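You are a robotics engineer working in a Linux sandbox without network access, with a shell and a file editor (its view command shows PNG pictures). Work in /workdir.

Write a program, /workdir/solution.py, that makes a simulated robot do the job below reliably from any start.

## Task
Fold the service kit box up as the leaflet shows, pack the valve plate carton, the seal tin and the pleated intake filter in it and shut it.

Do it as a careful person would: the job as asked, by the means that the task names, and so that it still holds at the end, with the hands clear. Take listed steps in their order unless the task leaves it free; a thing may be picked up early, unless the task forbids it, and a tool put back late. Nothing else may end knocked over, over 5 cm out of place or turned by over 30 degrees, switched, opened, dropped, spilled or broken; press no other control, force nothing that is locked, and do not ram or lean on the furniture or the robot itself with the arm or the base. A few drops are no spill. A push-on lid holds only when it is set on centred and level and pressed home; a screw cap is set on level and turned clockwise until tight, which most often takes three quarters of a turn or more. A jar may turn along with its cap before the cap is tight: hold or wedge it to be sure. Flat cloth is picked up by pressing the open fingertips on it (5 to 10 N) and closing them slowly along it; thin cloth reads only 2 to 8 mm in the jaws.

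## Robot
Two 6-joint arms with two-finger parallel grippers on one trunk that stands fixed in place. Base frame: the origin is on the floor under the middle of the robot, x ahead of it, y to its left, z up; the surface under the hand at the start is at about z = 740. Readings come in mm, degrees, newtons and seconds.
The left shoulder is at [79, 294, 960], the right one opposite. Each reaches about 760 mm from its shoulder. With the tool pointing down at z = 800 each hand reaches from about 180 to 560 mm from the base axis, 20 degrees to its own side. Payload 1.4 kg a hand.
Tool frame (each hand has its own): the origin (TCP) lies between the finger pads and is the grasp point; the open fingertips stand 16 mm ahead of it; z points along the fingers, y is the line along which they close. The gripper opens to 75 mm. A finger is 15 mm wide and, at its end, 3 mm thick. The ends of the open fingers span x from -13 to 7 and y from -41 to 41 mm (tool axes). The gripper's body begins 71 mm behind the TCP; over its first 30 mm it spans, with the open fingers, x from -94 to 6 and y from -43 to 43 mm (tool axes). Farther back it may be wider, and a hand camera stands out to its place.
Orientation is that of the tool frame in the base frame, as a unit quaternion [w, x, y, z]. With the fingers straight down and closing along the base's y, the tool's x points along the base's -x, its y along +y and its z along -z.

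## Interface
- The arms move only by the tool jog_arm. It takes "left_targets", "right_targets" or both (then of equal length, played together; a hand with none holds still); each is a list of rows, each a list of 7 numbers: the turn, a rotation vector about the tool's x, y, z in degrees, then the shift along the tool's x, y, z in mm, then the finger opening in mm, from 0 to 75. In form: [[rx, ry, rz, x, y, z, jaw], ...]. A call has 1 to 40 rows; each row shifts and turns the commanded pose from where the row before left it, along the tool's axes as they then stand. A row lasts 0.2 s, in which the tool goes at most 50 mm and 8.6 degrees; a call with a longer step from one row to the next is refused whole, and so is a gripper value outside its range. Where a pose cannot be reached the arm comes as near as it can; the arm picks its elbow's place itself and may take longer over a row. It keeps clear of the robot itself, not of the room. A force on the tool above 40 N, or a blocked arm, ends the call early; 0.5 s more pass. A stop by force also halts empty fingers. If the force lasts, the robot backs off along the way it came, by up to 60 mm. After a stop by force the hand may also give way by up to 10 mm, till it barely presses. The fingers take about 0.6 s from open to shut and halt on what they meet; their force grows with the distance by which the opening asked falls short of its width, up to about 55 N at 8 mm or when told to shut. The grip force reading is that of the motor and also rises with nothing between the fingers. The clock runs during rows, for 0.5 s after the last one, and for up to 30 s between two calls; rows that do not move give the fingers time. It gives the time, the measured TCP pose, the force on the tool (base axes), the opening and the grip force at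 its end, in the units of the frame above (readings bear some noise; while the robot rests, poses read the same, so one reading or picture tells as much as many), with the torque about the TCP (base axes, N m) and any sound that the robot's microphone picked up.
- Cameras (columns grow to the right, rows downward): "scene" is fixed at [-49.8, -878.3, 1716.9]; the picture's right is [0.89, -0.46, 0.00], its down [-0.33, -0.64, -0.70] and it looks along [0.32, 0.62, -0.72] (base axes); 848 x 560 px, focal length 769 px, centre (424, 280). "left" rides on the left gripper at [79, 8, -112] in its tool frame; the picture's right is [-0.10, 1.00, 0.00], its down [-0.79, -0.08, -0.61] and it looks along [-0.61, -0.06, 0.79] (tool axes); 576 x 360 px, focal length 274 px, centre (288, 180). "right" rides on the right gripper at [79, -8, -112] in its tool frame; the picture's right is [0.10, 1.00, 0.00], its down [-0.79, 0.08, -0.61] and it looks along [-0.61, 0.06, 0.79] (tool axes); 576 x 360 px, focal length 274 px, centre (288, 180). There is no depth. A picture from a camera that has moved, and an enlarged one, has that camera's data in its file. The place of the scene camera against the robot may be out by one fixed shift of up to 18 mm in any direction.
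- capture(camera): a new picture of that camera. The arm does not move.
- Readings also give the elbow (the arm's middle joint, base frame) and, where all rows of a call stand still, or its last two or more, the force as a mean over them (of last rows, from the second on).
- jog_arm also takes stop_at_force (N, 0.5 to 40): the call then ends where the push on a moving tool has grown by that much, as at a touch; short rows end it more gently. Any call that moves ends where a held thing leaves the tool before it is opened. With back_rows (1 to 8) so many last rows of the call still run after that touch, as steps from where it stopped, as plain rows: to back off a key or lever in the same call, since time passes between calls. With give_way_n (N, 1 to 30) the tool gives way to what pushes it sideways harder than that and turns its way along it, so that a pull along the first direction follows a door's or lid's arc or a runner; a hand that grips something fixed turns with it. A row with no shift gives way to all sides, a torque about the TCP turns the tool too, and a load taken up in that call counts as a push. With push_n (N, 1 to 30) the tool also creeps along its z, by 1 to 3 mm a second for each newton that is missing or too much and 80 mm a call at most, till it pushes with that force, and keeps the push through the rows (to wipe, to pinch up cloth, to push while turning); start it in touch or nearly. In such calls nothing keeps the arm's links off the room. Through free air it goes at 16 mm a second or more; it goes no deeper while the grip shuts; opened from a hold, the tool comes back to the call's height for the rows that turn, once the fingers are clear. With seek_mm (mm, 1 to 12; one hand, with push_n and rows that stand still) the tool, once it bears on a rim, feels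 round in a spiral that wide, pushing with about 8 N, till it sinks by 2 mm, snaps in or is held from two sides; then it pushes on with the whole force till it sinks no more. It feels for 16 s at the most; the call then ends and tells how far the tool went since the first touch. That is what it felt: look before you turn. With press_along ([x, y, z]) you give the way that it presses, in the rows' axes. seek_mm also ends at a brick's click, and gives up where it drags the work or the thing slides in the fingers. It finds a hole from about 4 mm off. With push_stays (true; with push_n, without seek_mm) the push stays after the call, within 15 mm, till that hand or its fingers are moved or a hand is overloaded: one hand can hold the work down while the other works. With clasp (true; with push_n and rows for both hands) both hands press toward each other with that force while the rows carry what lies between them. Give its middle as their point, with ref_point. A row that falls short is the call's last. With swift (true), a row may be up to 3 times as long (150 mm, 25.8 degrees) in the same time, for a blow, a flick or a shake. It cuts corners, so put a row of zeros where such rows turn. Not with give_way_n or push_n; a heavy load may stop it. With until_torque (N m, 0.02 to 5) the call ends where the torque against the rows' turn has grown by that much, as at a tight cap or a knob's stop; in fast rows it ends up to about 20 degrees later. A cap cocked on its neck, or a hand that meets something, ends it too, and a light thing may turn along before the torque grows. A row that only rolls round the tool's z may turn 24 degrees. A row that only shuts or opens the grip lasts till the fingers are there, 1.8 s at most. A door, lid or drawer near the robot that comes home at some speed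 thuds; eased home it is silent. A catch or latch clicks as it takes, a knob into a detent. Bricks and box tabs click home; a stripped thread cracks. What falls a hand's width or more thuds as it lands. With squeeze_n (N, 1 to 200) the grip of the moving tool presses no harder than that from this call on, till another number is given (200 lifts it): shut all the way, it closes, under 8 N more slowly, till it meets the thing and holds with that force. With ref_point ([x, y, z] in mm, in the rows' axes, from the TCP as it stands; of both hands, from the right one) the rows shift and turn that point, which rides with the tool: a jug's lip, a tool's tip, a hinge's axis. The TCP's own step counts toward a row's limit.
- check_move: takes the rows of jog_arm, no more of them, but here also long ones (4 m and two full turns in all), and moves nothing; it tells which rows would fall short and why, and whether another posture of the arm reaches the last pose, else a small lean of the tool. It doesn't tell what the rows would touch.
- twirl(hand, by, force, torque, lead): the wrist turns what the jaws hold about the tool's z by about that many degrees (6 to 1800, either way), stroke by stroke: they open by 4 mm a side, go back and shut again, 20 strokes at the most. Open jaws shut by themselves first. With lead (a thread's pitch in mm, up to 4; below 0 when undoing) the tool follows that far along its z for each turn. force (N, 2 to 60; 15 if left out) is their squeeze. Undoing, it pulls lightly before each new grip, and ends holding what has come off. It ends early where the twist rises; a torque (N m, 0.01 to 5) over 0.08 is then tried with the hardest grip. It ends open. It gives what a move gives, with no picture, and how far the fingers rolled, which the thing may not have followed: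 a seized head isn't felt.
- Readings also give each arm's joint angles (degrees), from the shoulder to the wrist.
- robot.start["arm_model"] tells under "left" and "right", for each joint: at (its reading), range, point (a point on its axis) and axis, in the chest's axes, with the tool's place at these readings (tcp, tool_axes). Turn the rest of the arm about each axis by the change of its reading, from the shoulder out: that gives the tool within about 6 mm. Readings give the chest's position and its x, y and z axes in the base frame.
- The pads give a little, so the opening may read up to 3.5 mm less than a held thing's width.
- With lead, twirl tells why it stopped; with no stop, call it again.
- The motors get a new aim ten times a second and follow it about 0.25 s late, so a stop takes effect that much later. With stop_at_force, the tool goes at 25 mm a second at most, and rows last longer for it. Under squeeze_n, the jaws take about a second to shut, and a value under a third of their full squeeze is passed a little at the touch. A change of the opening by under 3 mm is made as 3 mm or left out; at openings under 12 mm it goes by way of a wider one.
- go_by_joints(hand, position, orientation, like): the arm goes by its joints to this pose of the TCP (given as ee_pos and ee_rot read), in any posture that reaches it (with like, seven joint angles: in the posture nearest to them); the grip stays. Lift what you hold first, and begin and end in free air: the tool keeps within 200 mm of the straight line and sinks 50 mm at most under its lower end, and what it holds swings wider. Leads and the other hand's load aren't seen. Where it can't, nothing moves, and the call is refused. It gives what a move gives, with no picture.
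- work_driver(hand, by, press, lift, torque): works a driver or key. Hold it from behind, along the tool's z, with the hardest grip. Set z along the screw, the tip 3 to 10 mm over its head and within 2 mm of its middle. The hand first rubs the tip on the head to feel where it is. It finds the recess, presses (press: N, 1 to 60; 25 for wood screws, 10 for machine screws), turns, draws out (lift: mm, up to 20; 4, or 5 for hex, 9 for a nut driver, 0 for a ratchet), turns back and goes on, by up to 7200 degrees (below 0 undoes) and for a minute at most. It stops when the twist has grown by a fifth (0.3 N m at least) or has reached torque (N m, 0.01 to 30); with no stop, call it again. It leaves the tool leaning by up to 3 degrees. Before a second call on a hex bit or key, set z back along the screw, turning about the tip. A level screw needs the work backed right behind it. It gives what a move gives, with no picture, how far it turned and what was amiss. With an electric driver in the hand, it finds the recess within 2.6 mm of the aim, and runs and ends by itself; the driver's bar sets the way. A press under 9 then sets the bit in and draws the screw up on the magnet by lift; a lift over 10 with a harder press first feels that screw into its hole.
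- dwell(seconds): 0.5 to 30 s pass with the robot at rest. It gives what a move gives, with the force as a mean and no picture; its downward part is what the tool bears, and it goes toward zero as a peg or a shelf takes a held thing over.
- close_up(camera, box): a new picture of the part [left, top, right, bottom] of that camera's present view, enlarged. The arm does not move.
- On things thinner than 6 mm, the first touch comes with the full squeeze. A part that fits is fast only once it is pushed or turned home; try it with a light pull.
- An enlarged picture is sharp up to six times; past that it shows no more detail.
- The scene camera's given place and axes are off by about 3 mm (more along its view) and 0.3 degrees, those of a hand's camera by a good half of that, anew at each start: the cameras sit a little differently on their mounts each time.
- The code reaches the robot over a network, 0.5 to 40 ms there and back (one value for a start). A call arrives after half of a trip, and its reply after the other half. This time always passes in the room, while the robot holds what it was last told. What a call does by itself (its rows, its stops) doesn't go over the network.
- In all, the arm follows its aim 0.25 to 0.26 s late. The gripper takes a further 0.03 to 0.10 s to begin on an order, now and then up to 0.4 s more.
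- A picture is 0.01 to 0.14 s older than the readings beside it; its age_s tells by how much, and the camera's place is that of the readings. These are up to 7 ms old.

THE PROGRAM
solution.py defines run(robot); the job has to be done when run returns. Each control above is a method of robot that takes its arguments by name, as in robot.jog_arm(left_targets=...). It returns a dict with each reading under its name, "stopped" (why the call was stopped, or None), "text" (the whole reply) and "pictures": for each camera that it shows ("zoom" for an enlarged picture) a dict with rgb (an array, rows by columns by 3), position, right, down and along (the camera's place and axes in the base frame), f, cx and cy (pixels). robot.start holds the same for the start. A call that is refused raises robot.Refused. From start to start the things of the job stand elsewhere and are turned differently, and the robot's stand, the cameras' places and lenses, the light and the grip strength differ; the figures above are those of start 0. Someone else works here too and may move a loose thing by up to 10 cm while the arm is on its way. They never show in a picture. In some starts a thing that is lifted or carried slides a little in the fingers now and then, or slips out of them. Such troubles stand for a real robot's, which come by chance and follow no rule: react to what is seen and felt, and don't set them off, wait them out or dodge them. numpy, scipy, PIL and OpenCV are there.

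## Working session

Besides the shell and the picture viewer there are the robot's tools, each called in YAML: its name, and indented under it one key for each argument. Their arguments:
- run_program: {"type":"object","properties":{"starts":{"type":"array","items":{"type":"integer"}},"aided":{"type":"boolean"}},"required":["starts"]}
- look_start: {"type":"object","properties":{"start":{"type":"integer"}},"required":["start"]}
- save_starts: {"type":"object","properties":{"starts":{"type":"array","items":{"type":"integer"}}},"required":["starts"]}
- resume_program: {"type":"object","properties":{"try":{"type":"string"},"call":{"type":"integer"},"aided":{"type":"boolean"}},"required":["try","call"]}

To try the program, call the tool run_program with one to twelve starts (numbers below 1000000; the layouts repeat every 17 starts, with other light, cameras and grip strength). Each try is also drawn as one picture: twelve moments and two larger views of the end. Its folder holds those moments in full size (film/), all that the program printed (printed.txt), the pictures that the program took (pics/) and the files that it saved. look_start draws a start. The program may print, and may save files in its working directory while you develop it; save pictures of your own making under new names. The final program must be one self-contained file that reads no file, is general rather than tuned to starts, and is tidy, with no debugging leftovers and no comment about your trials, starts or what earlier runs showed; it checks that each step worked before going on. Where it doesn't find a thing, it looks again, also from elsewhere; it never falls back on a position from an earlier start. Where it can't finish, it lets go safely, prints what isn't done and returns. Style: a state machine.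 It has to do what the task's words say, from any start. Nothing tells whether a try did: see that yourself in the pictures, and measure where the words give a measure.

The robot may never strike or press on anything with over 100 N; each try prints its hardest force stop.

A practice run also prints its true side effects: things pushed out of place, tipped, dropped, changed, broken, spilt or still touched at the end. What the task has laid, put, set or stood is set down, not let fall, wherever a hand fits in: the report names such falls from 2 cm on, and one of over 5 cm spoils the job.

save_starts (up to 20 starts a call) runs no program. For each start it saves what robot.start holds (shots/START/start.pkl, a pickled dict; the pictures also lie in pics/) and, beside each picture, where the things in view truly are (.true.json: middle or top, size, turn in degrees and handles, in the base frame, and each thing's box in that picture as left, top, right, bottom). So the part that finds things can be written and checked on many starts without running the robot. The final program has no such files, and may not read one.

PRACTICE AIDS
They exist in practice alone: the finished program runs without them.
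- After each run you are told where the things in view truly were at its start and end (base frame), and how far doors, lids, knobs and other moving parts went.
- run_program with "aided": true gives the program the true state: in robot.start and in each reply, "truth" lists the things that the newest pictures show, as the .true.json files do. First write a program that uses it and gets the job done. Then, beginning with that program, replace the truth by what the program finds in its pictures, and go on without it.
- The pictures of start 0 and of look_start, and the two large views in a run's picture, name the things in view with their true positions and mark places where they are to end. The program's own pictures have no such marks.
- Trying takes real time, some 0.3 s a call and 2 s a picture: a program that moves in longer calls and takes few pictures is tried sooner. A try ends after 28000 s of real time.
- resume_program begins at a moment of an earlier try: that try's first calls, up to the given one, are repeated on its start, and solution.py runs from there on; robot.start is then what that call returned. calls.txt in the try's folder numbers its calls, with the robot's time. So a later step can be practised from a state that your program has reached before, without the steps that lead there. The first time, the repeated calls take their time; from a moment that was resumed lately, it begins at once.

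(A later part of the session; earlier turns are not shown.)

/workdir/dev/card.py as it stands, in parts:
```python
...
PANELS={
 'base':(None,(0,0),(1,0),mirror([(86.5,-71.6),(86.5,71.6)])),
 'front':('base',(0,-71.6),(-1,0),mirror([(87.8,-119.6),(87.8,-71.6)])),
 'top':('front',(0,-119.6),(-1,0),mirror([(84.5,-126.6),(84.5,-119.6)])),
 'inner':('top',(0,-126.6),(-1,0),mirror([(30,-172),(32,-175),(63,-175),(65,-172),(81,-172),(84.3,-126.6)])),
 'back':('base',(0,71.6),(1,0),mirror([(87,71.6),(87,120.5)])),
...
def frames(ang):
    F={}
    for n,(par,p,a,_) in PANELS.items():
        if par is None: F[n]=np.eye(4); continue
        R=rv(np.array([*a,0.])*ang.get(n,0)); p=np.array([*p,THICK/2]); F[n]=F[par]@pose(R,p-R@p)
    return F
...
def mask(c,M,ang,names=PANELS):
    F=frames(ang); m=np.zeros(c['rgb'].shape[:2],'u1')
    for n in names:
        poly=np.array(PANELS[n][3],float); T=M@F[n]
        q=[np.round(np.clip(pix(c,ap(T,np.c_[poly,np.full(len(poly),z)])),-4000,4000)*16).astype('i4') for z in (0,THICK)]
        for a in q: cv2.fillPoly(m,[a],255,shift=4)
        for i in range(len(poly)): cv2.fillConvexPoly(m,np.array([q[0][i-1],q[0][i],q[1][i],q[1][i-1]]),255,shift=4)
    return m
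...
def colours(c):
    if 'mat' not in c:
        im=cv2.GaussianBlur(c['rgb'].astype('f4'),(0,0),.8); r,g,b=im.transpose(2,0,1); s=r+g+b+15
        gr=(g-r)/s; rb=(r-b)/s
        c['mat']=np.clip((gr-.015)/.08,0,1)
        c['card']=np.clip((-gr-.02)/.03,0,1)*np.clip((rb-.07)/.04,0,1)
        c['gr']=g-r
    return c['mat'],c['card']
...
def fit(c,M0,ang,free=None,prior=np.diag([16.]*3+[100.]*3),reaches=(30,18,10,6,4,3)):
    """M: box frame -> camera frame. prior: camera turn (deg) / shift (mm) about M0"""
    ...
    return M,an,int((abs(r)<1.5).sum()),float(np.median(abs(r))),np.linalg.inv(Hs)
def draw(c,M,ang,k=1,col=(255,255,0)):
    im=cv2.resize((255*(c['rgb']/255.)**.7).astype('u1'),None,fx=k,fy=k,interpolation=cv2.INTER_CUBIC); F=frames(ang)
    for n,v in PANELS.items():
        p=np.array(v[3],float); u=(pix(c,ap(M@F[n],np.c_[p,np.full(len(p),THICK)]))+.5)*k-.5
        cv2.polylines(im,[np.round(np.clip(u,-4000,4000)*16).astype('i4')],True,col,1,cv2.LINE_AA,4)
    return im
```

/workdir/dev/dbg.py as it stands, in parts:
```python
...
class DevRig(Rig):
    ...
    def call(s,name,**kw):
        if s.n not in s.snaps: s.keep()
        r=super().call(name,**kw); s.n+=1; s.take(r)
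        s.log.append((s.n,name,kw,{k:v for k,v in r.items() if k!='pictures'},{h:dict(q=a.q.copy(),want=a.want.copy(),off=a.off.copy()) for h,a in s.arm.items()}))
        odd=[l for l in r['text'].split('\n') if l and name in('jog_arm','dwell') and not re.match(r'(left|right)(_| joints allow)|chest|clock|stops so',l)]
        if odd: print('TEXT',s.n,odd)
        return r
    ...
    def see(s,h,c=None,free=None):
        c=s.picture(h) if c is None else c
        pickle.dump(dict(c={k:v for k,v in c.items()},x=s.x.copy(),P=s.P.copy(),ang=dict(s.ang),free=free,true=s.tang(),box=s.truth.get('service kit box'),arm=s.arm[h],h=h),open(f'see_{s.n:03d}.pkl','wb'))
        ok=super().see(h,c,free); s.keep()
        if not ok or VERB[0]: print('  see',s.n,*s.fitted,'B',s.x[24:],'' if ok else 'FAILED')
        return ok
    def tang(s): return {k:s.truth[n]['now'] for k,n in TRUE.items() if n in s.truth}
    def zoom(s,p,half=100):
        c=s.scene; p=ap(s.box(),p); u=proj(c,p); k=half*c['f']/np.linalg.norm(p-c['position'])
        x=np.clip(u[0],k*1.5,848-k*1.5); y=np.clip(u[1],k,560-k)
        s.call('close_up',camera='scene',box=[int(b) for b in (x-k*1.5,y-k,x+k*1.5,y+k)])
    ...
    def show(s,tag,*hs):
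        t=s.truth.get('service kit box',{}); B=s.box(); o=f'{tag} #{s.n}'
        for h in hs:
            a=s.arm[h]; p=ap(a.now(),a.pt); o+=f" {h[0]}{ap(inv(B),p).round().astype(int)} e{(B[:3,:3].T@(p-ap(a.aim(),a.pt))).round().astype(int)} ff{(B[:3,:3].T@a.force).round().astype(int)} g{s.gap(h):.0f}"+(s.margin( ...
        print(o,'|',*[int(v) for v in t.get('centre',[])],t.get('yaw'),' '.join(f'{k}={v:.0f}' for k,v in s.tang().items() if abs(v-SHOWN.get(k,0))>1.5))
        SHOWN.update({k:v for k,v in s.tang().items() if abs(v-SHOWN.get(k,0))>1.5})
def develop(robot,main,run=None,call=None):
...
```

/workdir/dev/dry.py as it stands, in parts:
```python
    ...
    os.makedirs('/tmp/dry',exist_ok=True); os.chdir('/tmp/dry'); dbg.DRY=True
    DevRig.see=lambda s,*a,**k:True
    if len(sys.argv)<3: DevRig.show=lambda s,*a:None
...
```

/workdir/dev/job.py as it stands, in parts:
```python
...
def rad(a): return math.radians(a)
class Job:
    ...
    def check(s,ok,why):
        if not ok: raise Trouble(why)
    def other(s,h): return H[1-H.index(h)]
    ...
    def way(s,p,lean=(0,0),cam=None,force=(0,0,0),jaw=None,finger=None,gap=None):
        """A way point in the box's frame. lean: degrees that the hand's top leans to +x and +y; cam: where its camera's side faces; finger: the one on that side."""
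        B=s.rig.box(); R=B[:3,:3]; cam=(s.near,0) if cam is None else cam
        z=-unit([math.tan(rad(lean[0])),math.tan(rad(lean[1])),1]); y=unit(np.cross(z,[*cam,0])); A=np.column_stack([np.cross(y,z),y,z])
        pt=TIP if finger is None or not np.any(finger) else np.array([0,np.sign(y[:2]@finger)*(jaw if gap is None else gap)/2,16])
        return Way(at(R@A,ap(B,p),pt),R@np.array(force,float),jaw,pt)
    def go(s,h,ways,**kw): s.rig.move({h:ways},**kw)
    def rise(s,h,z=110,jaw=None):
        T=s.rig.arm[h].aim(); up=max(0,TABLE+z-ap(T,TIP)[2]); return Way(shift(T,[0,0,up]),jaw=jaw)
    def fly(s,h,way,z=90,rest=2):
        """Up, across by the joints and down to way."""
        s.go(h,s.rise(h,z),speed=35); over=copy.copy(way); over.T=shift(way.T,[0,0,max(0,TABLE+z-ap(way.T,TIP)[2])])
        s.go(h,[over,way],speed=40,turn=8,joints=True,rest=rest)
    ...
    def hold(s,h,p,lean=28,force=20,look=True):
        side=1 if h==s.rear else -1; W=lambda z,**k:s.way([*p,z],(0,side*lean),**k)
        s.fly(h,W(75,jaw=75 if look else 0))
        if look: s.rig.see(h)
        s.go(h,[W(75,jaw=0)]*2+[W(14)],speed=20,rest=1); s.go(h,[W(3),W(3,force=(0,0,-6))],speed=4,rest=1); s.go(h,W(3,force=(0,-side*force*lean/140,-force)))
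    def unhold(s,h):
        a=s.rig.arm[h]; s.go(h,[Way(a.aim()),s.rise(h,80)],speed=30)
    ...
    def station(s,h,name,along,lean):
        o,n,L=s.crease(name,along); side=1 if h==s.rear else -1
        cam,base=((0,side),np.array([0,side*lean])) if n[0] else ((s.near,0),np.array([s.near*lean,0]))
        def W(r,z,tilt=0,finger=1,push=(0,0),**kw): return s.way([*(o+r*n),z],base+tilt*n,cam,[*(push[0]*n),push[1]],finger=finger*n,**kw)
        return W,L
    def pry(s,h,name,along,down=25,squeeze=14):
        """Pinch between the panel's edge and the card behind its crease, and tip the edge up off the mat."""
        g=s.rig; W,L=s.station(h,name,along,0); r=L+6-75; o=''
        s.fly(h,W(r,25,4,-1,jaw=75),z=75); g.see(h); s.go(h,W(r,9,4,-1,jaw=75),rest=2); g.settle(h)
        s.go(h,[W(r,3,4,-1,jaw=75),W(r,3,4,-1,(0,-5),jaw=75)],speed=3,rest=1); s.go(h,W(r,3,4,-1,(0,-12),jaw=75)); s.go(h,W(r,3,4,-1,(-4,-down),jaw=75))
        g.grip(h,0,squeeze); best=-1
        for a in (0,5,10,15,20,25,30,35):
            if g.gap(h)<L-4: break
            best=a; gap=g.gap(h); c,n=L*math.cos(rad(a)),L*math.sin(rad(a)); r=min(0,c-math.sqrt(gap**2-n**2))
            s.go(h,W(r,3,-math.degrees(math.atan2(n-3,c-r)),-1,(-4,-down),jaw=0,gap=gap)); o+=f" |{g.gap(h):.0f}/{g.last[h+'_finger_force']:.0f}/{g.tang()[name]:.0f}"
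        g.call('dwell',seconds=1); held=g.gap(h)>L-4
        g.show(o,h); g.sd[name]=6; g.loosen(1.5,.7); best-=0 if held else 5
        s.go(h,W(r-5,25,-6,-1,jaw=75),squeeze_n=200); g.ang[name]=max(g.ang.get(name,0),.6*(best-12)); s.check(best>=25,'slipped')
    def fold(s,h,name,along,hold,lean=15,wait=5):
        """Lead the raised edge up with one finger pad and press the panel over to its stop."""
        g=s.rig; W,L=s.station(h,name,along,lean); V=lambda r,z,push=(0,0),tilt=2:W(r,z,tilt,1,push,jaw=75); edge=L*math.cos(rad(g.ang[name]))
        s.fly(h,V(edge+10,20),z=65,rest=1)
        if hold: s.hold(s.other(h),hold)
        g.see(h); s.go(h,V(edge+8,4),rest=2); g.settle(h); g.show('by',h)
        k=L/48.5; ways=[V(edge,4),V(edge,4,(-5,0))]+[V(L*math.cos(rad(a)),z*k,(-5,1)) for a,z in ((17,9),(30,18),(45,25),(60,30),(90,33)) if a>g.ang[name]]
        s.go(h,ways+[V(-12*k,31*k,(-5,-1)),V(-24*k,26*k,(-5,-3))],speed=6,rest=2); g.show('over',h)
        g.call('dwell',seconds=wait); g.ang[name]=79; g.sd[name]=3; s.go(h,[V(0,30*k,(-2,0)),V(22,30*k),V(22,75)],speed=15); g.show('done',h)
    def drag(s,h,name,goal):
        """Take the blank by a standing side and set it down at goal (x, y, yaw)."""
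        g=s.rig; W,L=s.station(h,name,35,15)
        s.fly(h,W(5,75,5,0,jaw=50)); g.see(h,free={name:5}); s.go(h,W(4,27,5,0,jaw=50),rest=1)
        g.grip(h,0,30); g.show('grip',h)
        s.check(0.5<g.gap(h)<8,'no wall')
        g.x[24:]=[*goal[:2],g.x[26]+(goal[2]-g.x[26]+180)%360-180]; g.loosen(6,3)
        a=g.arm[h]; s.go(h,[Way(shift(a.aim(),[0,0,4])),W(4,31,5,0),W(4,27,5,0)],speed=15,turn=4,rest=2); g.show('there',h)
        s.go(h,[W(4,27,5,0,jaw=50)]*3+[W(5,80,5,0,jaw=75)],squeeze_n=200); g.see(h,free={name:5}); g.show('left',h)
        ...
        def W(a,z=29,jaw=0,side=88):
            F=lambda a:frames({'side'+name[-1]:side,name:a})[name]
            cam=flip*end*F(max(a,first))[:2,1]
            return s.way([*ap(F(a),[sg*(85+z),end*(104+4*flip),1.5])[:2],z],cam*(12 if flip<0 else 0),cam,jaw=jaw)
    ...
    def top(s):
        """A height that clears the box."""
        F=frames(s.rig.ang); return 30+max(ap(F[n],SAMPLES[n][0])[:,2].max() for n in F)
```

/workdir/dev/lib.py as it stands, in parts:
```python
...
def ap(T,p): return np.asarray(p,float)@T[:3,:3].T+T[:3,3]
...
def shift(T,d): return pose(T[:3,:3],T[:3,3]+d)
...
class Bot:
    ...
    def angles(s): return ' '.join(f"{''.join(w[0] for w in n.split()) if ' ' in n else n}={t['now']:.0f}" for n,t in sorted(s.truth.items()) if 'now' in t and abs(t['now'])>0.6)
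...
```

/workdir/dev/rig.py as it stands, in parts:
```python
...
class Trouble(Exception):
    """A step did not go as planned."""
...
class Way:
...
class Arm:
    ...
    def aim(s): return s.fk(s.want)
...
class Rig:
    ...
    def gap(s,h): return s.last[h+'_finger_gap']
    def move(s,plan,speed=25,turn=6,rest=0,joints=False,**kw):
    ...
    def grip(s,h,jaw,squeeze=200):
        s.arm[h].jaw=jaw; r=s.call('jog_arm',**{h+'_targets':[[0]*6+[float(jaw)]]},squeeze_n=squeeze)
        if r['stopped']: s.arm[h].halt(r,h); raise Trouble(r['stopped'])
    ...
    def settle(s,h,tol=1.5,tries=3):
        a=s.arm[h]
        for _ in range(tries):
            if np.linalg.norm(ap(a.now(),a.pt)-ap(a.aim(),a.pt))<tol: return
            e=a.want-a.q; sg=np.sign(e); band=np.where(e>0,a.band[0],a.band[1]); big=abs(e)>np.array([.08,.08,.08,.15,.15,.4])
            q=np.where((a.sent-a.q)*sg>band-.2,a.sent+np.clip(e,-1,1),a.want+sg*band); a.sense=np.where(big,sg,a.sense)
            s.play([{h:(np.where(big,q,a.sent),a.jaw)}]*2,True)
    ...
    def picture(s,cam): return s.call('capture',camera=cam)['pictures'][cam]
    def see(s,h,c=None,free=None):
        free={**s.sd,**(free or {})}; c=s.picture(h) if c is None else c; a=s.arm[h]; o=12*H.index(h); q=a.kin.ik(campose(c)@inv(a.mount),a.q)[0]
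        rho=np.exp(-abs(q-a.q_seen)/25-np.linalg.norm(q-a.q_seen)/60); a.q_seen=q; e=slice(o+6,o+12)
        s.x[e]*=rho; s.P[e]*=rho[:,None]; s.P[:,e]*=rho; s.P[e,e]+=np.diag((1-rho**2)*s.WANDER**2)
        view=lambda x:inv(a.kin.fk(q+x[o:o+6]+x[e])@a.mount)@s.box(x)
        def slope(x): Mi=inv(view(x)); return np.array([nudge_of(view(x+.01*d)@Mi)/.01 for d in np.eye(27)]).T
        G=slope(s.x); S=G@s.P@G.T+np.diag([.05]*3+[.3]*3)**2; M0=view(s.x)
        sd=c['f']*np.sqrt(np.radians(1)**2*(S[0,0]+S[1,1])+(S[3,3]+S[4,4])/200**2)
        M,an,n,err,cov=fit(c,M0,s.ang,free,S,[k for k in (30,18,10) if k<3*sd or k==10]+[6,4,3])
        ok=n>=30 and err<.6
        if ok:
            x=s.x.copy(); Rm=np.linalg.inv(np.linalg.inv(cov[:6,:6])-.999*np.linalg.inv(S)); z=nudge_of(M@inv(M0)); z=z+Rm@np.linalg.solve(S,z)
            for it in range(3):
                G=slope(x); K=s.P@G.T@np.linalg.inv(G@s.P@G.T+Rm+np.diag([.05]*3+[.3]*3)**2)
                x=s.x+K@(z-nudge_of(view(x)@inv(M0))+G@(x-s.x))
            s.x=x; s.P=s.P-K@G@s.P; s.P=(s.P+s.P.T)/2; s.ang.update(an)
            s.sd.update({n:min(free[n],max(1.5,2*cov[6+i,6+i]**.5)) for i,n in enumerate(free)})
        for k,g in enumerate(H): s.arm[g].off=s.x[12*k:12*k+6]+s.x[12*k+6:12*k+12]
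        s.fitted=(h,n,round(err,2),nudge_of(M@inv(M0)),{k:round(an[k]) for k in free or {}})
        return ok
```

```bash
cd /workdir
python - <<'E'
s=open('dev/job.py').read()
s=s.replace("s.go(h,W(r,3,4,-1,(-4,-down),jaw=75))\n        g.grip(h,0,squeeze); best=-1","s.go(h,W(r,3,3.5,-1,(-4,-20),jaw=75))\n        g.grip(h,0,11); best=-1")
s=s.replace("(-4,-down),jaw=0,gap=gap)); o+=","(-4,-down),jaw=0,gap=gap),squeeze_n=squeeze); o+=")
a=s.index('    def fold('); b=s.index('    def drag(')
s=s[:a]+'''    def fold(s,h,name,along,hold,lean=15,tilt=2,wait=4):
        """Lead the raised edge up with one finger pad and press the panel over to its stop."""
        g=s.rig; W,L=s.station(h,name,along,lean); V=lambda r,z,push=(0,0),jaw=36:W(r,z,tilt,1,push,jaw=jaw); edge=L*math.cos(rad(g.ang[name])); k=L/48.5
        s.fly(h,V(edge+10,24,jaw=75),z=70,rest=1)
        if hold: s.hold(s.other(h),*hold)
        g.see(h); s.go(h,[V(edge+10,20),V(edge+8,4)],rest=2); g.settle(h); g.show('by',h)
        ways=[V(edge,4),V(edge,4,(-5,0))]+[V(L*math.cos(rad(a)),z*k,(-5,1)) for a,z in ((17,9),(30,18),(45,25),(60,30),(90,32)) if a>g.ang[name]]
        s.go(h,ways+[V(-12*k,29*k,(-4,-2)),V(-21*k,23*k,(-3,-5))],speed=6,rest=2); g.show('over',h)
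        g.call('dwell',seconds=wait); g.show('held',h); g.ang[name]=79; g.sd[name]=3; s.go(h,[V(0,30*k,(-2,0)),V(22,30*k),V(22,75)],speed=15); g.show('done',h)
'''+s[b:]
open('dev/job.py','w').write(s)
E
cat > solution.py <<'E'
import sys; sys.path.insert(0,'/workdir/dev')
from dbg import *
def run(robot): develop(robot,main,'056',320)
def main(j,g):
    j.fold('right','wing+',212,((0,152),34),lean=24); j.fold('right','wing-',212,None,lean=24); j.fold('right','flap',0,None,lean=0,tilt=18)
    j.unhold('left'); g.zoom([0,120,20],160); g.show('end')
E
python dev/dry.py 6
```

```text
Traceback (most recent call last):
  File "/workdir/dev/dbg.py", line 57, in develop
    try: main(job,g)
         ~~~~^^^^^^^
  File "<string>", line 5, in main
  File "/workdir/dev/job.py", line 60, in fold
    g=s.rig; W,L=s.station(h,name,along,lean); V=lambda r,z,push=(0,0),jaw=36:W(r,z,tilt,1,push,jaw=jaw); edge=L*math.cos(rad(g.ang[name])); k=L/48.5
                                                                                                                              ~~~~~^^^^^^
KeyError: 'flap'
dry time 45 calls 343
```

```bash
cd /workdir; sed -i "s/'056',320/'056',321/" solution.py; python dev/dry.py 6
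```

```text
dry time 63 calls 352
```

resume_program:
  try: "056_start6"
  call: 321
  aided: true

```text
start 6: the program ran to its end; ended at 543 s after 37 calls; force stops 2, the hardest at 40 N; side effects: none; picture: runs/057_start6/film.png
truly, at the start (base frame, mm): service kit box middle [384.0, -87.0, 741.0], turned 168.0 degrees; valve plate carton middle [414.0, -471.0, 749.0], turned 103.0 degrees; service kit box inside top [383.0, -89.0, 743.0], turned 168.0 degrees; seal tin middle [338.0, 272.0, 750.0], turned 96.0 degrees; pleated intake filter middle [457.0, 211.0, 751.0], turned 125.0 degrees; service kit box lid middle [345.0, -270.0, 741.0], turned to 0.0 degrees (shut 90.0, open 0.0); service kit box back wall middle [364.0, -181.0, 741.0], turned to -0.0 degrees (shut 90.0, open 0.0); service kit box right front ear middle [295.0, 31.0, 741.0], turned to -0.0 degrees (shut 90.0, open 0.0); service kit box right lid wing middle [247.0, -252.0, 741.0], turned to 0.0 degrees (shut 90.0, open 0.0); service kit box right back ear middle [256.0, -158.0, 741.0], turned to 0.0 degrees (shut 90.0, open 0.0); service kit box inner wall middle [414.0, 60.0, 741.0], turned to 0.0 degrees (shut 90.0, open 0.0); service kit box wall top middle [409.0, 33.0, 741.0], turned to -0.0 degrees (shut 90.0, open 0.0); service kit box lid flap middle [328.0, -354.0, 741.0], turned to 0.0 degrees (shut 90.0, open 0.0); service kit box left lid wing middle [443.0, -293.0, 741.0], turned to 0.0 degrees (shut 90.0, open 0.0); service kit box front wall middle [403.0, 7.0, 741.0], turned to -0.0 degrees (shut 90.0, open 0.0); service kit box left back ear middle [472.0, -203.0, 741.0], turned to 0.0 degrees (shut 90.0, open 0.0)
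truly, at the end (base frame, mm): service kit box middle [373.0, 32.0, 742.0], turned 180.0 degrees; valve plate carton middle [414.0, -471.0, 749.0], turned 103.0 degrees; service kit box inside top [373.0, 30.0, 743.0], turned 180.0 degrees; seal tin middle [338.0, 272.0, 750.0], turned 96.0 degrees; pleated intake filter middle [457.0, 211.0, 751.0], turned 125.0 degrees; service kit box lid flap middle [371.0, -222.0, 761.0], turned to 88.2 degrees (shut 90.0, open 0.0); service kit box lid middle [372.0, -155.0, 741.0], turned to 0.0 degrees (shut 90.0, open 0.0); service kit box back wall middle [372.0, -64.0, 742.0], turned to -0.0 degrees (shut 90.0, open 0.0); service kit box left back ear middle [433.0, -44.0, 766.0], turned to 74.8 degrees (shut 90.0, open 0.0); service kit box right back ear middle [312.0, -42.0, 766.0], turned to 77.4 degrees (shut 90.0, open 0.0); service kit box left lid wing middle [465.0, -158.0, 756.0], turned to 52.4 degrees (shut 90.0, open 0.0); service kit box right lid wing middle [272.0, -157.0, 745.0], turned to 9.9 degrees (shut 90.0, open 0.0); service kit box left side middle [460.0, 31.0, 766.0], turned to 89.1 degrees (shut 90.0, open 0.0); service kit box right side middle [286.0, 32.0, 766.0], turned to 88.9 degrees (shut 90.0, open 0.0); service kit box wall top middle [373.0, 100.0, 790.0], turned to 83.9 degrees (shut 90.0, open 0.0); service kit box inner wall middle [373.0, 96.0, 767.0], turned to 95.2 degrees (shut 90.0, open 0.0)
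truly, parts that move: service kit box lid turns from 90 (shut) to 0 (open) degrees: 0 at the start, 0 to 0.1 on the way, 0 at the end; service kit box back wall turns from 90 (shut) to 0 (open) degrees: -0 at the start, -0.2 to -0 on the way, -0 at the end; service kit box right front ear turns from 90 (shut) to 0 (open) degrees: -0 at the start, -0 to -0 on the way, -0 at the end; service kit box right lid wing turns from 90 (shut) to 0 (open) degrees: 0 at the start, 0 to 35.3 on the way, 9.9 at the end; service kit box right back ear turns from 90 (shut) to 0 (open) degrees: 0 at the start, 0 to 77.6 on the way, 77.4 at the end; service kit box inner wall turns from 90 (shut) to 0 (open) degrees: 0 at the start, 0 to 95.3 on the way, 95.2 at the end; service kit box wall top turns from 90 (shut) to 0 (open) degrees: -0 at the start, -0 to 83.9 on the way, 83.9 at the end; service kit box lid flap turns from 90 (shut) to 0 (open) degrees: 0 at the start, 0 to 152.1 on the way, 88.2 at the end
by #334 r[134 214   4] e[5 2 0] ff[0 0 0] g35 | 373 32 741 180.0 front=89 top=84 inner=95 flap=16 side+=89 side-=89 fear+=90 fear-=90 bear+=78 bear-=77 wing-=14
over #335 r[115 214  11] e[50  2 -8] ff[-3  0 -5] g37 | 373 32 741 180.0 wing+=14
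held #336 r[115 214  11] e[50  2 -8] ff[-3  0 -5] g37 | 373 32 742 180.0 
done #337 r[ 97 212  73] e[-7  0 -2] ff[0 0 0] g36 | 373 32 741 180.0 wing+=10
by #344 r[-128  212    6] e[1 0 2] ff[0 0 0] g36 | 373 32 742 180.0 wing-=8
over #345 r[-80 212  22] e[-15   0   3] ff[ 3  0 -5] g36 | 373 32 741 180.0 wing-=92
held #346 r[-79 212  22] e[-15   0   3] ff[ 3  0 -5] g36 | 373 32 741 180.0 
done #347 r[-105  213   71] e[-1  1 -4] ff[0 0 0] g36 | 373 32 741 180.0 wing-=52
by #353 r[  1 300   3] e[ 1 -1 -1] ff[0 0 0] g36 | 373 32 741 180.0 
over #354 r[  0 231  16] e[ 0 -4 -3] ff[ 0 -3 -5] g36 | 373 32 741 180.0 flap=152
held #355 r[  0 231  16] e[ 0 -4 -4] ff[ 0 -3 -5] g36 | 373 32 741 180.0 
done #356 r[ -2 272  73] e[-2 -3 -2] ff[0 0 0] g36 | 373 32 741 180.0 flap=88
end #358 | 373 32 742 180.0 bear-=75
```

```bash
cd /workdir; python - <<'E'
s=open('dev/job.py').read()
a=s.index('    def fold('); b=s.index('    def drag(')
s=s[:a]+'''    def fold(s,h,name,along,hold,lean=15,tilt=6,wait=4):
        """Lead the raised edge up with one finger pad and press the panel over to its stop, never far ahead of where the finger has got to."""
        g=s.rig; arm=g.arm[h]; W,L=s.station(h,name,along,lean); V=lambda r,z,push=(0,0),jaw=36:W(r,z,tilt,1,push,jaw=jaw)
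        first=g.ang[name]; edge=L*math.cos(rad(first)); low=3.5+lean/8; need=185/L
        def arc(a,gain=1):
            c,n=math.cos(rad(a)),math.sin(rad(a))
            if a>90: return V(.63*L*c+1.5,.63*L*n+1.5,gain*1.4*need*np.array([-n,c]))
            push=need*np.interp(a,[45,70,90],[1.5,1.2,1.4]); return V(L*c,min(low+L*(n-math.sin(rad(first))),.63*L+1.5),(-gain*push,np.interp(a,[20,45,60,90],[2.5,.3,-1,-1])))
        s.fly(h,V(edge+10,24,jaw=75),z=70,rest=1)
        if hold: s.hold(s.other(h),*hold)
        g.see(h); s.go(h,[V(edge+10,20),V(edge+8,low)],rest=2); g.settle(h); g.show('by',h)
        s.go(h,[V(edge,low),V(edge,low,(-1.3*need,0))],speed=4); angles=np.arange(first,150,3); path=np.array([ap(w.T,w.pt) for w in map(arc,angles)]); now,gain=first,1; o=''
        for _ in range(14):
            s.go(h,[arc(min(now+d,145),gain) for d in (11,22)],speed=6); was=now; tip=ap(arm.now(),arm.pt)-SAG*arm.force
            now=angles[np.linalg.norm(path-tip,axis=1).argmin()]; gain=min(1.8,gain+.2) if now<was+8 else max(1,gain-.1); o+=f" |{now:.0f}/{g.tang()[name]:.0f}/{gain:.1f}"
            if now>128 or now>112 and gain>1.3: break
        g.show(o,h); g.call('dwell',seconds=wait); g.show('held',h); g.ang[name]=79; g.sd[name]=5
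        s.go(h,[V(0,.63*L,(-2,0)),V(22,.63*L),V(22,75)],speed=15); g.show('done',h); s.check(now>112,'the panel did not fold')
'''+s[b:]
open('dev/job.py','w').write(s)
E
python dev/dry.py 6
```

```text
dry time 61 calls 357
```

resume_program:
  try: "056_start6"
  call: 321
  aided: true

```text
start 6: the program ran to its end; ended at 554 s after 53 calls; force stops 0; side effects: none; picture: runs/058_start6/film.png
truly, at the start (base frame, mm): service kit box middle [384.0, -87.0, 741.0], turned 168.0 degrees; valve plate carton middle [414.0, -471.0, 749.0], turned 103.0 degrees; service kit box inside top [383.0, -89.0, 743.0], turned 168.0 degrees; seal tin middle [338.0, 272.0, 750.0], turned 96.0 degrees; pleated intake filter middle [457.0, 211.0, 751.0], turned 125.0 degrees; service kit box lid middle [345.0, -270.0, 741.0], turned to 0.0 degrees (shut 90.0, open 0.0); service kit box back wall middle [364.0, -181.0, 741.0], turned to -0.0 degrees (shut 90.0, open 0.0); service kit box right front ear middle [295.0, 31.0, 741.0], turned to -0.0 degrees (shut 90.0, open 0.0); service kit box right lid wing middle [247.0, -252.0, 741.0], turned to 0.0 degrees (shut 90.0, open 0.0); service kit box right back ear middle [256.0, -158.0, 741.0], turned to 0.0 degrees (shut 90.0, open 0.0); service kit box inner wall middle [414.0, 60.0, 741.0], turned to 0.0 degrees (shut 90.0, open 0.0); service kit box wall top middle [409.0, 33.0, 741.0], turned to -0.0 degrees (shut 90.0, open 0.0); service kit box lid flap middle [328.0, -354.0, 741.0], turned to 0.0 degrees (shut 90.0, open 0.0); service kit box left lid wing middle [443.0, -293.0, 741.0], turned to 0.0 degrees (shut 90.0, open 0.0); service kit box front wall middle [403.0, 7.0, 741.0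], turned to -0.0 degrees (shut 90.0, open 0.0); service kit box left back ear middle [472.0, -203.0, 741.0], turned to 0.0 degrees (shut 90.0, open 0.0)
truly, at the end (base frame, mm): service kit box middle [373.0, 32.0, 742.0], turned 180.0 degrees; valve plate carton middle [414.0, -471.0, 749.0], turned 103.0 degrees; service kit box inside top [373.0, 30.0, 743.0], turned 180.0 degrees; seal tin middle [338.0, 272.0, 750.0], turned 96.0 degrees; pleated intake filter middle [457.0, 211.0, 751.0], turned 125.0 degrees; service kit box lid flap middle [371.0, -222.0, 761.0], turned to 87.4 degrees (shut 90.0, open 0.0); service kit box lid middle [372.0, -155.0, 741.0], turned to 0.0 degrees (shut 90.0, open 0.0); service kit box back wall middle [372.0, -64.0, 742.0], turned to -0.0 degrees (shut 90.0, open 0.0); service kit box left back ear middle [433.0, -44.0, 766.0], turned to 74.4 degrees (shut 90.0, open 0.0); service kit box right back ear middle [312.0, -42.0, 766.0], turned to 77.4 degrees (shut 90.0, open 0.0); service kit box left lid wing middle [450.0, -158.0, 759.0], turned to 99.9 degrees (shut 90.0, open 0.0); service kit box right lid wing middle [281.0, -157.0, 757.0], turned to 61.5 degrees (shut 90.0, open 0.0); service kit box left side middle [460.0, 31.0, 766.0], turned to 89.1 degrees (shut 90.0, open 0.0); service kit box right side middle [286.0, 32.0, 766.0], turned to 88.9 degrees (shut 90.0, open 0.0); service kit box wall top middle [374.0, 100.0, 790.0], turned to 83.9 degrees (shut 90.0, open 0.0); service kit box inner wall middle [374.0, 96.0, 767.0], turned to 95.2 degrees (shut 90.0, open 0.0)
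truly, parts that move: service kit box lid turns from 90 (shut) to 0 (open) degrees: 0 at the start, 0 to 0.1 on the way, 0 at the end; service kit box back wall turns from 90 (shut) to 0 (open) degrees: -0 at the start, -0.1 to -0 on the way, -0 at the end; service kit box right front ear turns from 90 (shut) to 0 (open) degrees: -0 at the start, -0 to -0 on the way, -0 at the end; service kit box right lid wing turns from 90 (shut) to 0 (open) degrees: 0 at the start, 0 to 103.5 on the way, 61.5 at the end; service kit box right back ear turns from 90 (shut) to 0 (open) degrees: 0 at the start, 0 to 77.5 on the way, 77.4 at the end; service kit box inner wall turns from 90 (shut) to 0 (open) degrees: 0 at the start, 0 to 95.3 on the way, 95.2 at the end; service kit box wall top turns from 90 (shut) to 0 (open) degrees: -0 at the start, -0 to 83.9 on the way, 83.9 at the end; service kit box lid flap turns from 90 (shut) to 0 (open) degrees: 0 at the start, 0 to 151.8 on the way, 87.4 at the end
by #332 r[128 213   5] e[-1  1 -1] ff[0 0 0] g36 | 373 32 742 180.0 front=89 top=84 inner=95 flap=16 side+=89 side-=89 fear+=90 fear-=90 bear+=78 bear-=76 wing+=11 wing-=14
 |35/32/1.0 |44/41/1.0 |41/39/1.2 |47/44/1.4 |47/45/1.6 |104/104/1.5 |149/69/1.4 #340 r[  9 205  36] e[-60  -7  14] ff[-8  0 -6] g36 | 373 32 742 180.0 wing+=69
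held #341 r[  9 205  36] e[-60  -7  14] ff[-8  0 -6] g36 | 373 32 742 180.0 
done #342 r[ 99 217  73] e[-5  5 -2] ff[0 0 0] g36 | 373 32 742 180.0 wing+=62
by #348 r[-128  213    6] e[ 1  1 -1] ff[0 0 0] g36 | 373 32 742 180.0 
 |33/35/1.0 |48/48/1.0 |54/55/1.2 |69/71/1.1 |114/122/1.0 |150/172/1.0 #355 r[-43 214  12] e[22  2 -7] ff[ 4  0 -5] g36 | 373 32 742 180.0 wing-=172
held #356 r[-42 214  12] e[23  2 -7] ff[ 4  0 -5] g36 | 373 32 741 180.0 
done #357 r[-104  210   71] e[ 0 -2 -4] ff[0 0 0] g36 | 373 32 741 180.0 wing-=100
by #363 r[  1 301   2] e[ 1  0 -1] ff[0 0 0] g36 | 373 32 741 180.0 
 |35/38/1.0 |53/56/1.0 |71/73/1.0 |98/109/1.0 |119/132/1.0 |137/150/1.0 #370 r[ -1 231  17] e[-1 -2 -1] ff[ 0 -4 -5] g36 | 373 32 741 180.0 flap=150
held #371 r[ -1 231  16] e[-1 -2 -2] ff[ 0 -4 -5] g36 | 373 32 741 180.0 flap=152
done #372 r[ -2 271  73] e[-2 -3 -2] ff[0 0 0] g36 | 373 32 741 180.0 flap=87 bear-=75
end #374 | 373 32 742 180.0
```

```bash
cd /workdir
python - <<'E'
s=open('dev/job.py').read()
a=s.index('    def fold('); b=s.index('    def drag(')
s=s[:a]+'''    def stroke(s,h,name,W,L,low,stop):
        """Lead a raised panel along its arc with one finger pad, never far ahead of where the finger has got to."""
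        g=s.rig; arm=g.arm[h]; first=min(g.ang[name],80); rise=lambda a:L*(math.sin(rad(a))-math.sin(rad(first))); low=max(low,.6*L-rise(90)); top=low+rise(90)-1.5
        def arc(a,gain=1):
            out=np.array([math.cos(rad(a)),math.sin(rad(a))]); moment=np.interp(a,[first,first/.65+10,90,140],[60,185,160,115]) if first<50 else np.interp(a,[first,125],[40,120])
            force=gain*moment/np.interp(a,[70,95],[L,top])*np.array([-out[1],out[0]])-np.interp(a,[20,45,65,95,125],[5,3.5,2,.5,1.5])*out
            return W(*((L*out[0],low+rise(a)) if a<90 else top*out+1.5),force)
        edge=L*math.cos(rad(first)); s.go(h,[W(edge+10,low+16),W(edge+8,low)],rest=2); g.settle(h); g.show('by',h)
        s.go(h,[W(edge,low),arc(first)],speed=4); angles=np.arange(first,155,3); path=np.array([ap(w.T,w.pt) for w in map(arc,angles)]); now,gain=first,1; o=''
        for _ in range(14):
            s.go(h,[arc(min(now+d,stop+10),gain) for d in (10,20)],speed=6); was=now; tip=ap(arm.now(),arm.pt)-SAG*arm.force
            now=angles[np.linalg.norm(path-tip,axis=1).argmin()]; gain=min(1.8,gain+.2) if now<was+8 else max(1,gain-.2); o+=f" |{now:.0f}/{g.tang()[name]:.0f}/{gain:.1f}"
            if now>=stop or now>112 and gain>1.3: break
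        g.show(o,h); g.call('dwell',seconds=3 if now>100 else 1); g.show('held',h); g.ang[name]=max(first,.65*now-(8 if now<90 else 0)); g.sd[name]=8
        a=min(now,130); out=L*math.cos(rad(g.ang[name]))+12; s.go(h,[Way(shift(arm.aim(),[0,0,4]),pt=arm.pt),W(out,top+3),W(out,70,jaw=75)],speed=15)
    def fold(s,h,name,along,hold,lean=15,tilt=6,stop=128,enough=74):
        g=s.rig; P,L=s.station(h,name,along,lean); W=lambda r,z,push=(0,0),jaw=36:P(r,z,tilt,1,push,jaw=jaw)
        s.fly(h,W(L+10,40,jaw=75),z=70,rest=1)
        if hold: s.hold(s.other(h),*hold)
        for _ in range(5):
            g.see(h); g.show(f'seen {g.ang[name]:.0f}',h)
            if g.ang[name]>=enough: return
            s.stroke(h,name,W,L,3.5+lean/8,70 if g.ang[name]<28 else stop)
        raise Trouble('the panel does not stay up')
'''+s[b:]
open('dev/job.py','w').write(s)
E
sed -i "s/'056',321/'056',321/" solution.py; sed -i "s/    DevRig.see=lambda s,\*a,\*\*k:True/    DevRig.see=lambda s,*a,**k:True/" dev/dry.py; python dev/dry.py 6
```

```text
dry time 62 calls 361
```

resume_program:
  try: "056_start6"
  call: 321
  aided: true

```text
start 6: the program ran to its end; ended at 605 s after 103 calls; force stops 0; side effects: none; picture: runs/059_start6/film.png
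truly, at the start (base frame, mm): service kit box middle [384.0, -87.0, 741.0], turned 168.0 degrees; valve plate carton middle [414.0, -471.0, 749.0], turned 103.0 degrees; service kit box inside top [383.0, -89.0, 743.0], turned 168.0 degrees; seal tin middle [338.0, 272.0, 750.0], turned 96.0 degrees; pleated intake filter middle [457.0, 211.0, 751.0], turned 125.0 degrees; service kit box lid middle [345.0, -270.0, 741.0], turned to 0.0 degrees (shut 90.0, open 0.0); service kit box back wall middle [364.0, -181.0, 741.0], turned to -0.0 degrees (shut 90.0, open 0.0); service kit box right front ear middle [295.0, 31.0, 741.0], turned to -0.0 degrees (shut 90.0, open 0.0); service kit box right lid wing middle [247.0, -252.0, 741.0], turned to 0.0 degrees (shut 90.0, open 0.0); service kit box right back ear middle [256.0, -158.0, 741.0], turned to 0.0 degrees (shut 90.0, open 0.0); service kit box inner wall middle [414.0, 60.0, 741.0], turned to 0.0 degrees (shut 90.0, open 0.0); service kit box wall top middle [409.0, 33.0, 741.0], turned to -0.0 degrees (shut 90.0, open 0.0); service kit box lid flap middle [328.0, -354.0, 741.0], turned to 0.0 degrees (shut 90.0, open 0.0); service kit box left lid wing middle [443.0, -293.0, 741.0], turned to 0.0 degrees (shut 90.0, open 0.0); service kit box front wall middle [403.0, 7.0, 741.0], turned to -0.0 degrees (shut 90.0, open 0.0); service kit box left back ear middle [472.0, -203.0, 741.0], turned to 0.0 degrees (shut 90.0, open 0.0)
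truly, at the end (base frame, mm): service kit box middle [373.0, 31.0, 742.0], turned 180.0 degrees; valve plate carton middle [414.0, -471.0, 749.0], turned 103.0 degrees; service kit box inside top [373.0, 29.0, 743.0], turned 180.0 degrees; seal tin middle [338.0, 272.0, 750.0], turned 96.0 degrees; pleated intake filter middle [457.0, 211.0, 751.0], turned 125.0 degrees; service kit box lid flap middle [372.0, -224.0, 761.0], turned to 82.9 degrees (shut 90.0, open 0.0); service kit box lid middle [372.0, -155.0, 741.0], turned to 0.0 degrees (shut 90.0, open 0.0); service kit box back wall middle [373.0, -65.0, 741.0], turned to -0.0 degrees (shut 90.0, open 0.0); service kit box left back ear middle [434.0, -45.0, 766.0], turned to 73.2 degrees (shut 90.0, open 0.0); service kit box right back ear middle [312.0, -43.0, 766.0], turned to 77.4 degrees (shut 90.0, open 0.0); service kit box right lid wing middle [287.0, -158.0, 759.0], turned to 79.8 degrees (shut 90.0, open 0.0); service kit box left lid wing middle [471.0, -159.0, 748.0], turned to 22.7 degrees (shut 90.0, open 0.0); service kit box left side middle [460.0, 30.0, 766.0], turned to 89.3 degrees (shut 90.0, open 0.0); service kit box right side middle [286.0, 32.0, 766.0], turned to 88.9 degrees (shut 90.0, open 0.0); service kit box wall top middle [374.0, 100.0, 790.0], turned to 83.9 degrees (shut 90.0, open 0.0); service kit box inner wall middle [374.0, 96.0, 767.0], turned to 95.2 degrees (shut 90.0, open 0.0)
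truly, parts that move: service kit box lid turns from 90 (shut) to 0 (open) degrees: 0 at the start, 0 to 0.1 on the way, 0 at the end; service kit box back wall turns from 90 (shut) to 0 (open) degrees: -0 at the start, -0.1 to -0 on the way, -0 at the end; service kit box right front ear turns from 90 (shut) to 0 (open) degrees: -0 at the start, -0 to -0 on the way, -0 at the end; service kit box right lid wing turns from 90 (shut) to 0 (open) degrees: 0 at the start, 0 to 137.2 on the way, 79.8 at the end; service kit box right back ear turns from 90 (shut) to 0 (open) degrees: 0 at the start, 0 to 77.5 on the way, 77.4 at the end; service kit box inner wall turns from 90 (shut) to 0 (open) degrees: 0 at the start, 0 to 95.3 on the way, 95.2 at the end; service kit box wall top turns from 90 (shut) to 0 (open) degrees: -0 at the start, -0 to 83.9 on the way, 83.9 at the end; service kit box lid flap turns from 90 (shut) to 0 (open) degrees: 0 at the start, 0 to 144.8 on the way, 82.9 at the end
 35] e[-6 -1  0] ff[-5  0  0] g36 | 373 32 742 180.0 wing+=78
seen 37 #343 r[121 207  72] e[-5 -4  2] ff[0 0 0] g74 | 373 32 742 180.0 wing+=38
by #347 r[124 214   7] e[ 2  2 -1] ff[0 0 0] g36 | 373 32 742 180.0 wing+=28
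 |76/71/1.0 |91/86/1.0 |94/87/1.2 |94/87/1.4 |91/87/1.6 |100/97/1.4 |103/101/1.6 |109/111/1.8 |118/126/1.6 #357 r[ 69 213  17] e[-1  1 -2] ff[-7  0 -7] g36 | 373 32 742 180.0 wing+=126
held #358 r[ 67 213  16] e[-2  1 -3] ff[-7  0 -7] g36 | 373 32 742 180.0 wing+=133
seen 74 #360 r[ 99 210  69] e[-5 -1 -1] ff[0 0 0] g75 | 373 32 742 180.0 wing+=74
by #364 r[102 214  22] e[ 0  2 -1] ff[0 0 0] g36 | 373 32 742 180.0 
 |98/92/1.0 |116/117/1.0 |131/136/1.0 #368 r[ 66 213  17] e[-1  1  0] ff[-3  0 -5] g36 | 373 32 742 180.0 bear-=75 wing+=136
held #369 r[ 66 213  17] e[-1  1  0] ff[-3  0 -5] g36 | 373 32 742 180.0 
seen 80 #371 r[ 95 209  70] e[-3 -3  0] ff[0 0 0] g75 | 373 32 742 180.0 wing+=80
seen 15 #374 r[-132  212   41] e[0 0 2] ff[0 0 0] g75 | 373 32 742 180.0 
by #376 r[-130  211    7] e[-1 -1  0] ff[0 0 0] g36 | 373 32 742 180.0 
 |30/30/1.0 |48/46/1.0 |66/66/1.0 |84/84/1.0 #381 r[-84 210  36] e[ 5 -2  0] ff[4 0 0] g37 | 373 32 742 180.0 wing-=84
held #382 r[-84 210  36] e[ 5 -2  0] ff[4 0 0] g37 | 373 31 742 180.0 
seen 46 #384 r[-128  211   71] e[-4 -2  1] ff[0 0 0] g75 | 373 31 742 180.0 wing-=44
by #388 r[-120  212   14] e[-2  0  1] ff[0 0 0] g36 | 373 31 741 180.0 wing-=9
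 |145/23/1.0 #390 r[-69 217  10] e[ 30   5 -10] ff[4 0 0] g36 | 373 31 741 180.0 wing-=23
held #391 r[-68 217  11] e[ 30   5 -10] ff[4 0 0] g36 | 373 31 741 180.0 
seen 94 #393 r[-96 212  71] e[-4 -1  1] ff[0 0 0] g75 | 373 31 741 180.0 
seen 15 #396 r[  4 302  37] e[ 2  0 -4] ff[0 0 0] g75 | 373 31 741 180.0 
by #400 r[ -1 301   3] e[-1  0  0] ff[0 0 0] g36 | 373 31 741 180.0 
 |33/36/1.0 |54/56/1.0 |72/76/1.0 #404 r[ -3 262  32] e[-3 -2 -1] ff[ 0 -4  0] g36 | 373 31 741 180.0 flap=76
held #405 r[ -3 261  32] e[-3 -3 -1] ff[ 0 -4  0] g36 | 373 31 741 180.0 
seen 43 #407 r[ -5 299  68] e[-4  2 -2] ff[0 0 0] g75 | 373 31 741 180.0 flap=40
by #411 r[  0 290  12] e[ 0 -1  0] ff[0 0 0] g36 | 373 31 741 180.0 
 |67/67/1.0 |85/94/1.0 |97/110/1.0 |109/122/1.0 |121/134/1.0 |127/140/1.2 |127/141/1.4 #419 r[ -3 240  15] e[-3  3 -2] ff[ 0 -3 -5] g36 | 373 31 741 180.0 flap=141
held #420 r[ -3 239  14] e[-3  2 -3] ff[ 0 -3 -5] g36 | 373 31 741 180.0 flap=145
seen 81 #422 r[ -2 272  67] e[-4  2 -2] ff[0 0 0] g75 | 373 31 741 180.0 flap=83
end #424 | 373 31 742 180.0 bear-=73
```

```bash
cd /workdir
python - <<'E'
s=open('dev/job.py').read()
s=s.replace("s.go(h,[W(edge+10,low+16),W(edge+8,low)],rest=2)","s.go(h,[W(edge+12,62)]*3+[W(edge+12,low+16),W(edge+8,low)],rest=2)")
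s=s.replace("g.see(h); g.show(f'seen","g.see(h,scan=name); g.show(f'seen").replace("s.fly(h,W(L+10,40,jaw=75),z=70,rest=1)","s.fly(h,W(L+5,65,jaw=75),z=70,rest=1)")
s+='''    def pin(s,h):
        """Hold the box down by the top of its double wall."""
        W=lambda z,**k:s.way([0,-69,z],(0,-30),**k)
        s.fly(h,W(95,jaw=75),z=s.top()); s.rig.see(h); s.go(h,[W(95,jaw=0)]*2+[W(62)],speed=20,rest=2); s.rig.settle(h)
        s.go(h,[W(53),W(53,force=(0,0,-6))],speed=4,rest=1); s.go(h,W(53,force=(0,5,-14))); s.rig.show('pin',h)
    def lift(s,h,angle=62):
        """Take the standing flap and raise the lid with it, which bends the back wall up."""
        g=s.rig; flap=g.ang['flap']
        def W(a,y=270,jaw=0,push=0): return s.way(ap(frames({'back':a,'flap':flap})['flap'],[0,y,1.5]),(0,-min(36,a+flap-90)),jaw=jaw,force=-push*np.array([0,math.cos(rad(a)),math.sin(rad(a))]))
        s.fly(h,W(0,325,50),z=80); g.see(h); s.go(h,W(0,jaw=50),speed=15,rest=1); g.grip(h,0,25); s.check(.5<g.gap(h)<9,'no flap')
        for a in (20,40,angle): s.go(h,W(a,push=2),speed=12,turn=4); g.show('up',h)
        g.zoom([0,60,80],180); g.call('dwell',seconds=4); rest=.6*(angle-10); g.ang['back']=rest; g.sd.update(back=8,lid=5)
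        s.go(h,[W(rest)]+[W(rest,jaw=40)]*3+[W(rest,330,40)],speed=15,turn=5,squeeze_n=200); g.show('done',h)
    def shut(s):
        g=s.rig; h,o=s.rear,s.front
        def W(a,off=0,push=2,drag=1):
            F=frames({'back':min(a,90),'lid':max(0,a-90)})['lid']
            return s.way(ap(F,[0,222,-2-off]),(0,np.interp(a,[35,90,130],[52,32,28])),jaw=0,force=F[:3,:3]@[0,-drag,push])
        a=g.ang['back']+g.ang.get('lid',0)
        s.fly(h,s.way([0,290,60],(0,52),jaw=0),z=s.top()); s.go(h,W(a,25,0,0),speed=15,rest=1); g.show('under',h)
        for b in (60,90,110,130,145): s.go(h,[W(c) for c in np.linspace(a,b,4)[1:]],speed=12,turn=4); a=b; g.show(f'lid {b}',h)
        g.zoom([0,0,70],130)
        V=lambda y,z,**k:s.way([0,y,z],(0,-35),jaw=0,**k)
        s.go(o,[Way(g.arm[o].aim()),V(-72,62),V(-100,70),V(-100,82)],speed=15); s.go(h,W(155),speed=8,rest=2); g.show('lid 155',h,o)
        s.go(o,[V(-75,82),V(-56,78,force=(0,3,0))],speed=6,rest=2); g.show('flap',h,o); g.zoom([0,-30,60],100)
        g.move({h:[W(160),W(166)],o:[V(-58,70,force=(0,3,0)),V(-62,63,force=(0,2,0))]},speed=4,rest=2); g.show('in',h,o)
        s.go(o,V(-100,75),speed=15); g.show('away',h,o)
        for b,f in ((173,3),(180,5),(180,12)): s.go(h,W(b,push=f,drag=-f/3),speed=4,rest=1); g.show(f'lid {b}',h)
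        g.zoom([0,-10,40],110); g.call('dwell',seconds=3); s.go(h,[W(180,push=0,drag=0),s.rise(h,120)]); g.show('off',h); g.call('dwell',seconds=5); g.show('later',h); g.zoom([0,-10,40],110)
'''
open('dev/job.py','w').write(s)
s=open('dev/card.py').read()
s=s.replace("def draw(",'''def family(name): return [name]+[m for n,v in PANELS.items() if v[0]==name for m in family(n)]
def swing(c,M,ang,name,angles=np.arange(0,112,3)):
    """The angle of one crease at which its panels cover the most card and the least mat."""
    mat,card=colours(c); own=family(name); gain=(card-mat)*(mask(c,M,ang,[n for n in PANELS if n not in own])==0)
    score=np.array([gain[mask(c,M,{**ang,name:a},own)>0].sum() for a in angles])
    return float(angles[(score-.002*np.ptp(score)*abs(angles-ang.get(name,0))/3).argmax()])
def draw(''')
open('dev/card.py','w').write(s)
s=open('dev/rig.py').read()
s=s.replace("def see(s,h,c=None,free=None):","def see(s,h,c=None,free=None,scan=None):")
s=s.replace("        M,an,n,err,cov=fit(c,M0,s.ang,free,S,[k","        if scan: s.ang[scan]=swing(c,M0,s.ang,scan); free[scan]=5\n        M,an,n,err,cov=fit(c,M0,s.ang,free,S,[k")
open('dev/rig.py','w').write(s)
s=open('dev/dbg.py').read()
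s=s.replace("def see(s,h,c=None,free=None):","def see(s,h,c=None,free=None,scan=None):").replace("super().see(h,c,free)","super().see(h,c,free,scan)")
open('dev/dbg.py','w').write(s)
E
cat > solution.py <<'E'
import sys; sys.path.insert(0,'/workdir/dev')
from dbg import *
def run(robot): develop(robot,main,'059',425)
def main(j,g):
    j.fold('right','wing-',212,((0,152),34),lean=24); j.unhold('left')
    j.pin('left'); j.lift('right'); j.shut()
E
sed -i "s/'059',425/'059',424/" solution.py; python dev/dry.py 6
```

```text
TROUBLE the right hand cannot reach [ 368. -129.  906.]
dry time 33 calls 446
```

```bash
cd /workdir; sed -i 's/,(0,-min(36,a+flap-90)),jaw=jaw/,(s.near*22,-min(34,a+flap-90)),jaw=jaw/' dev/job.py; python dev/dry.py 6
```

```text
dry time 83 calls 473
```

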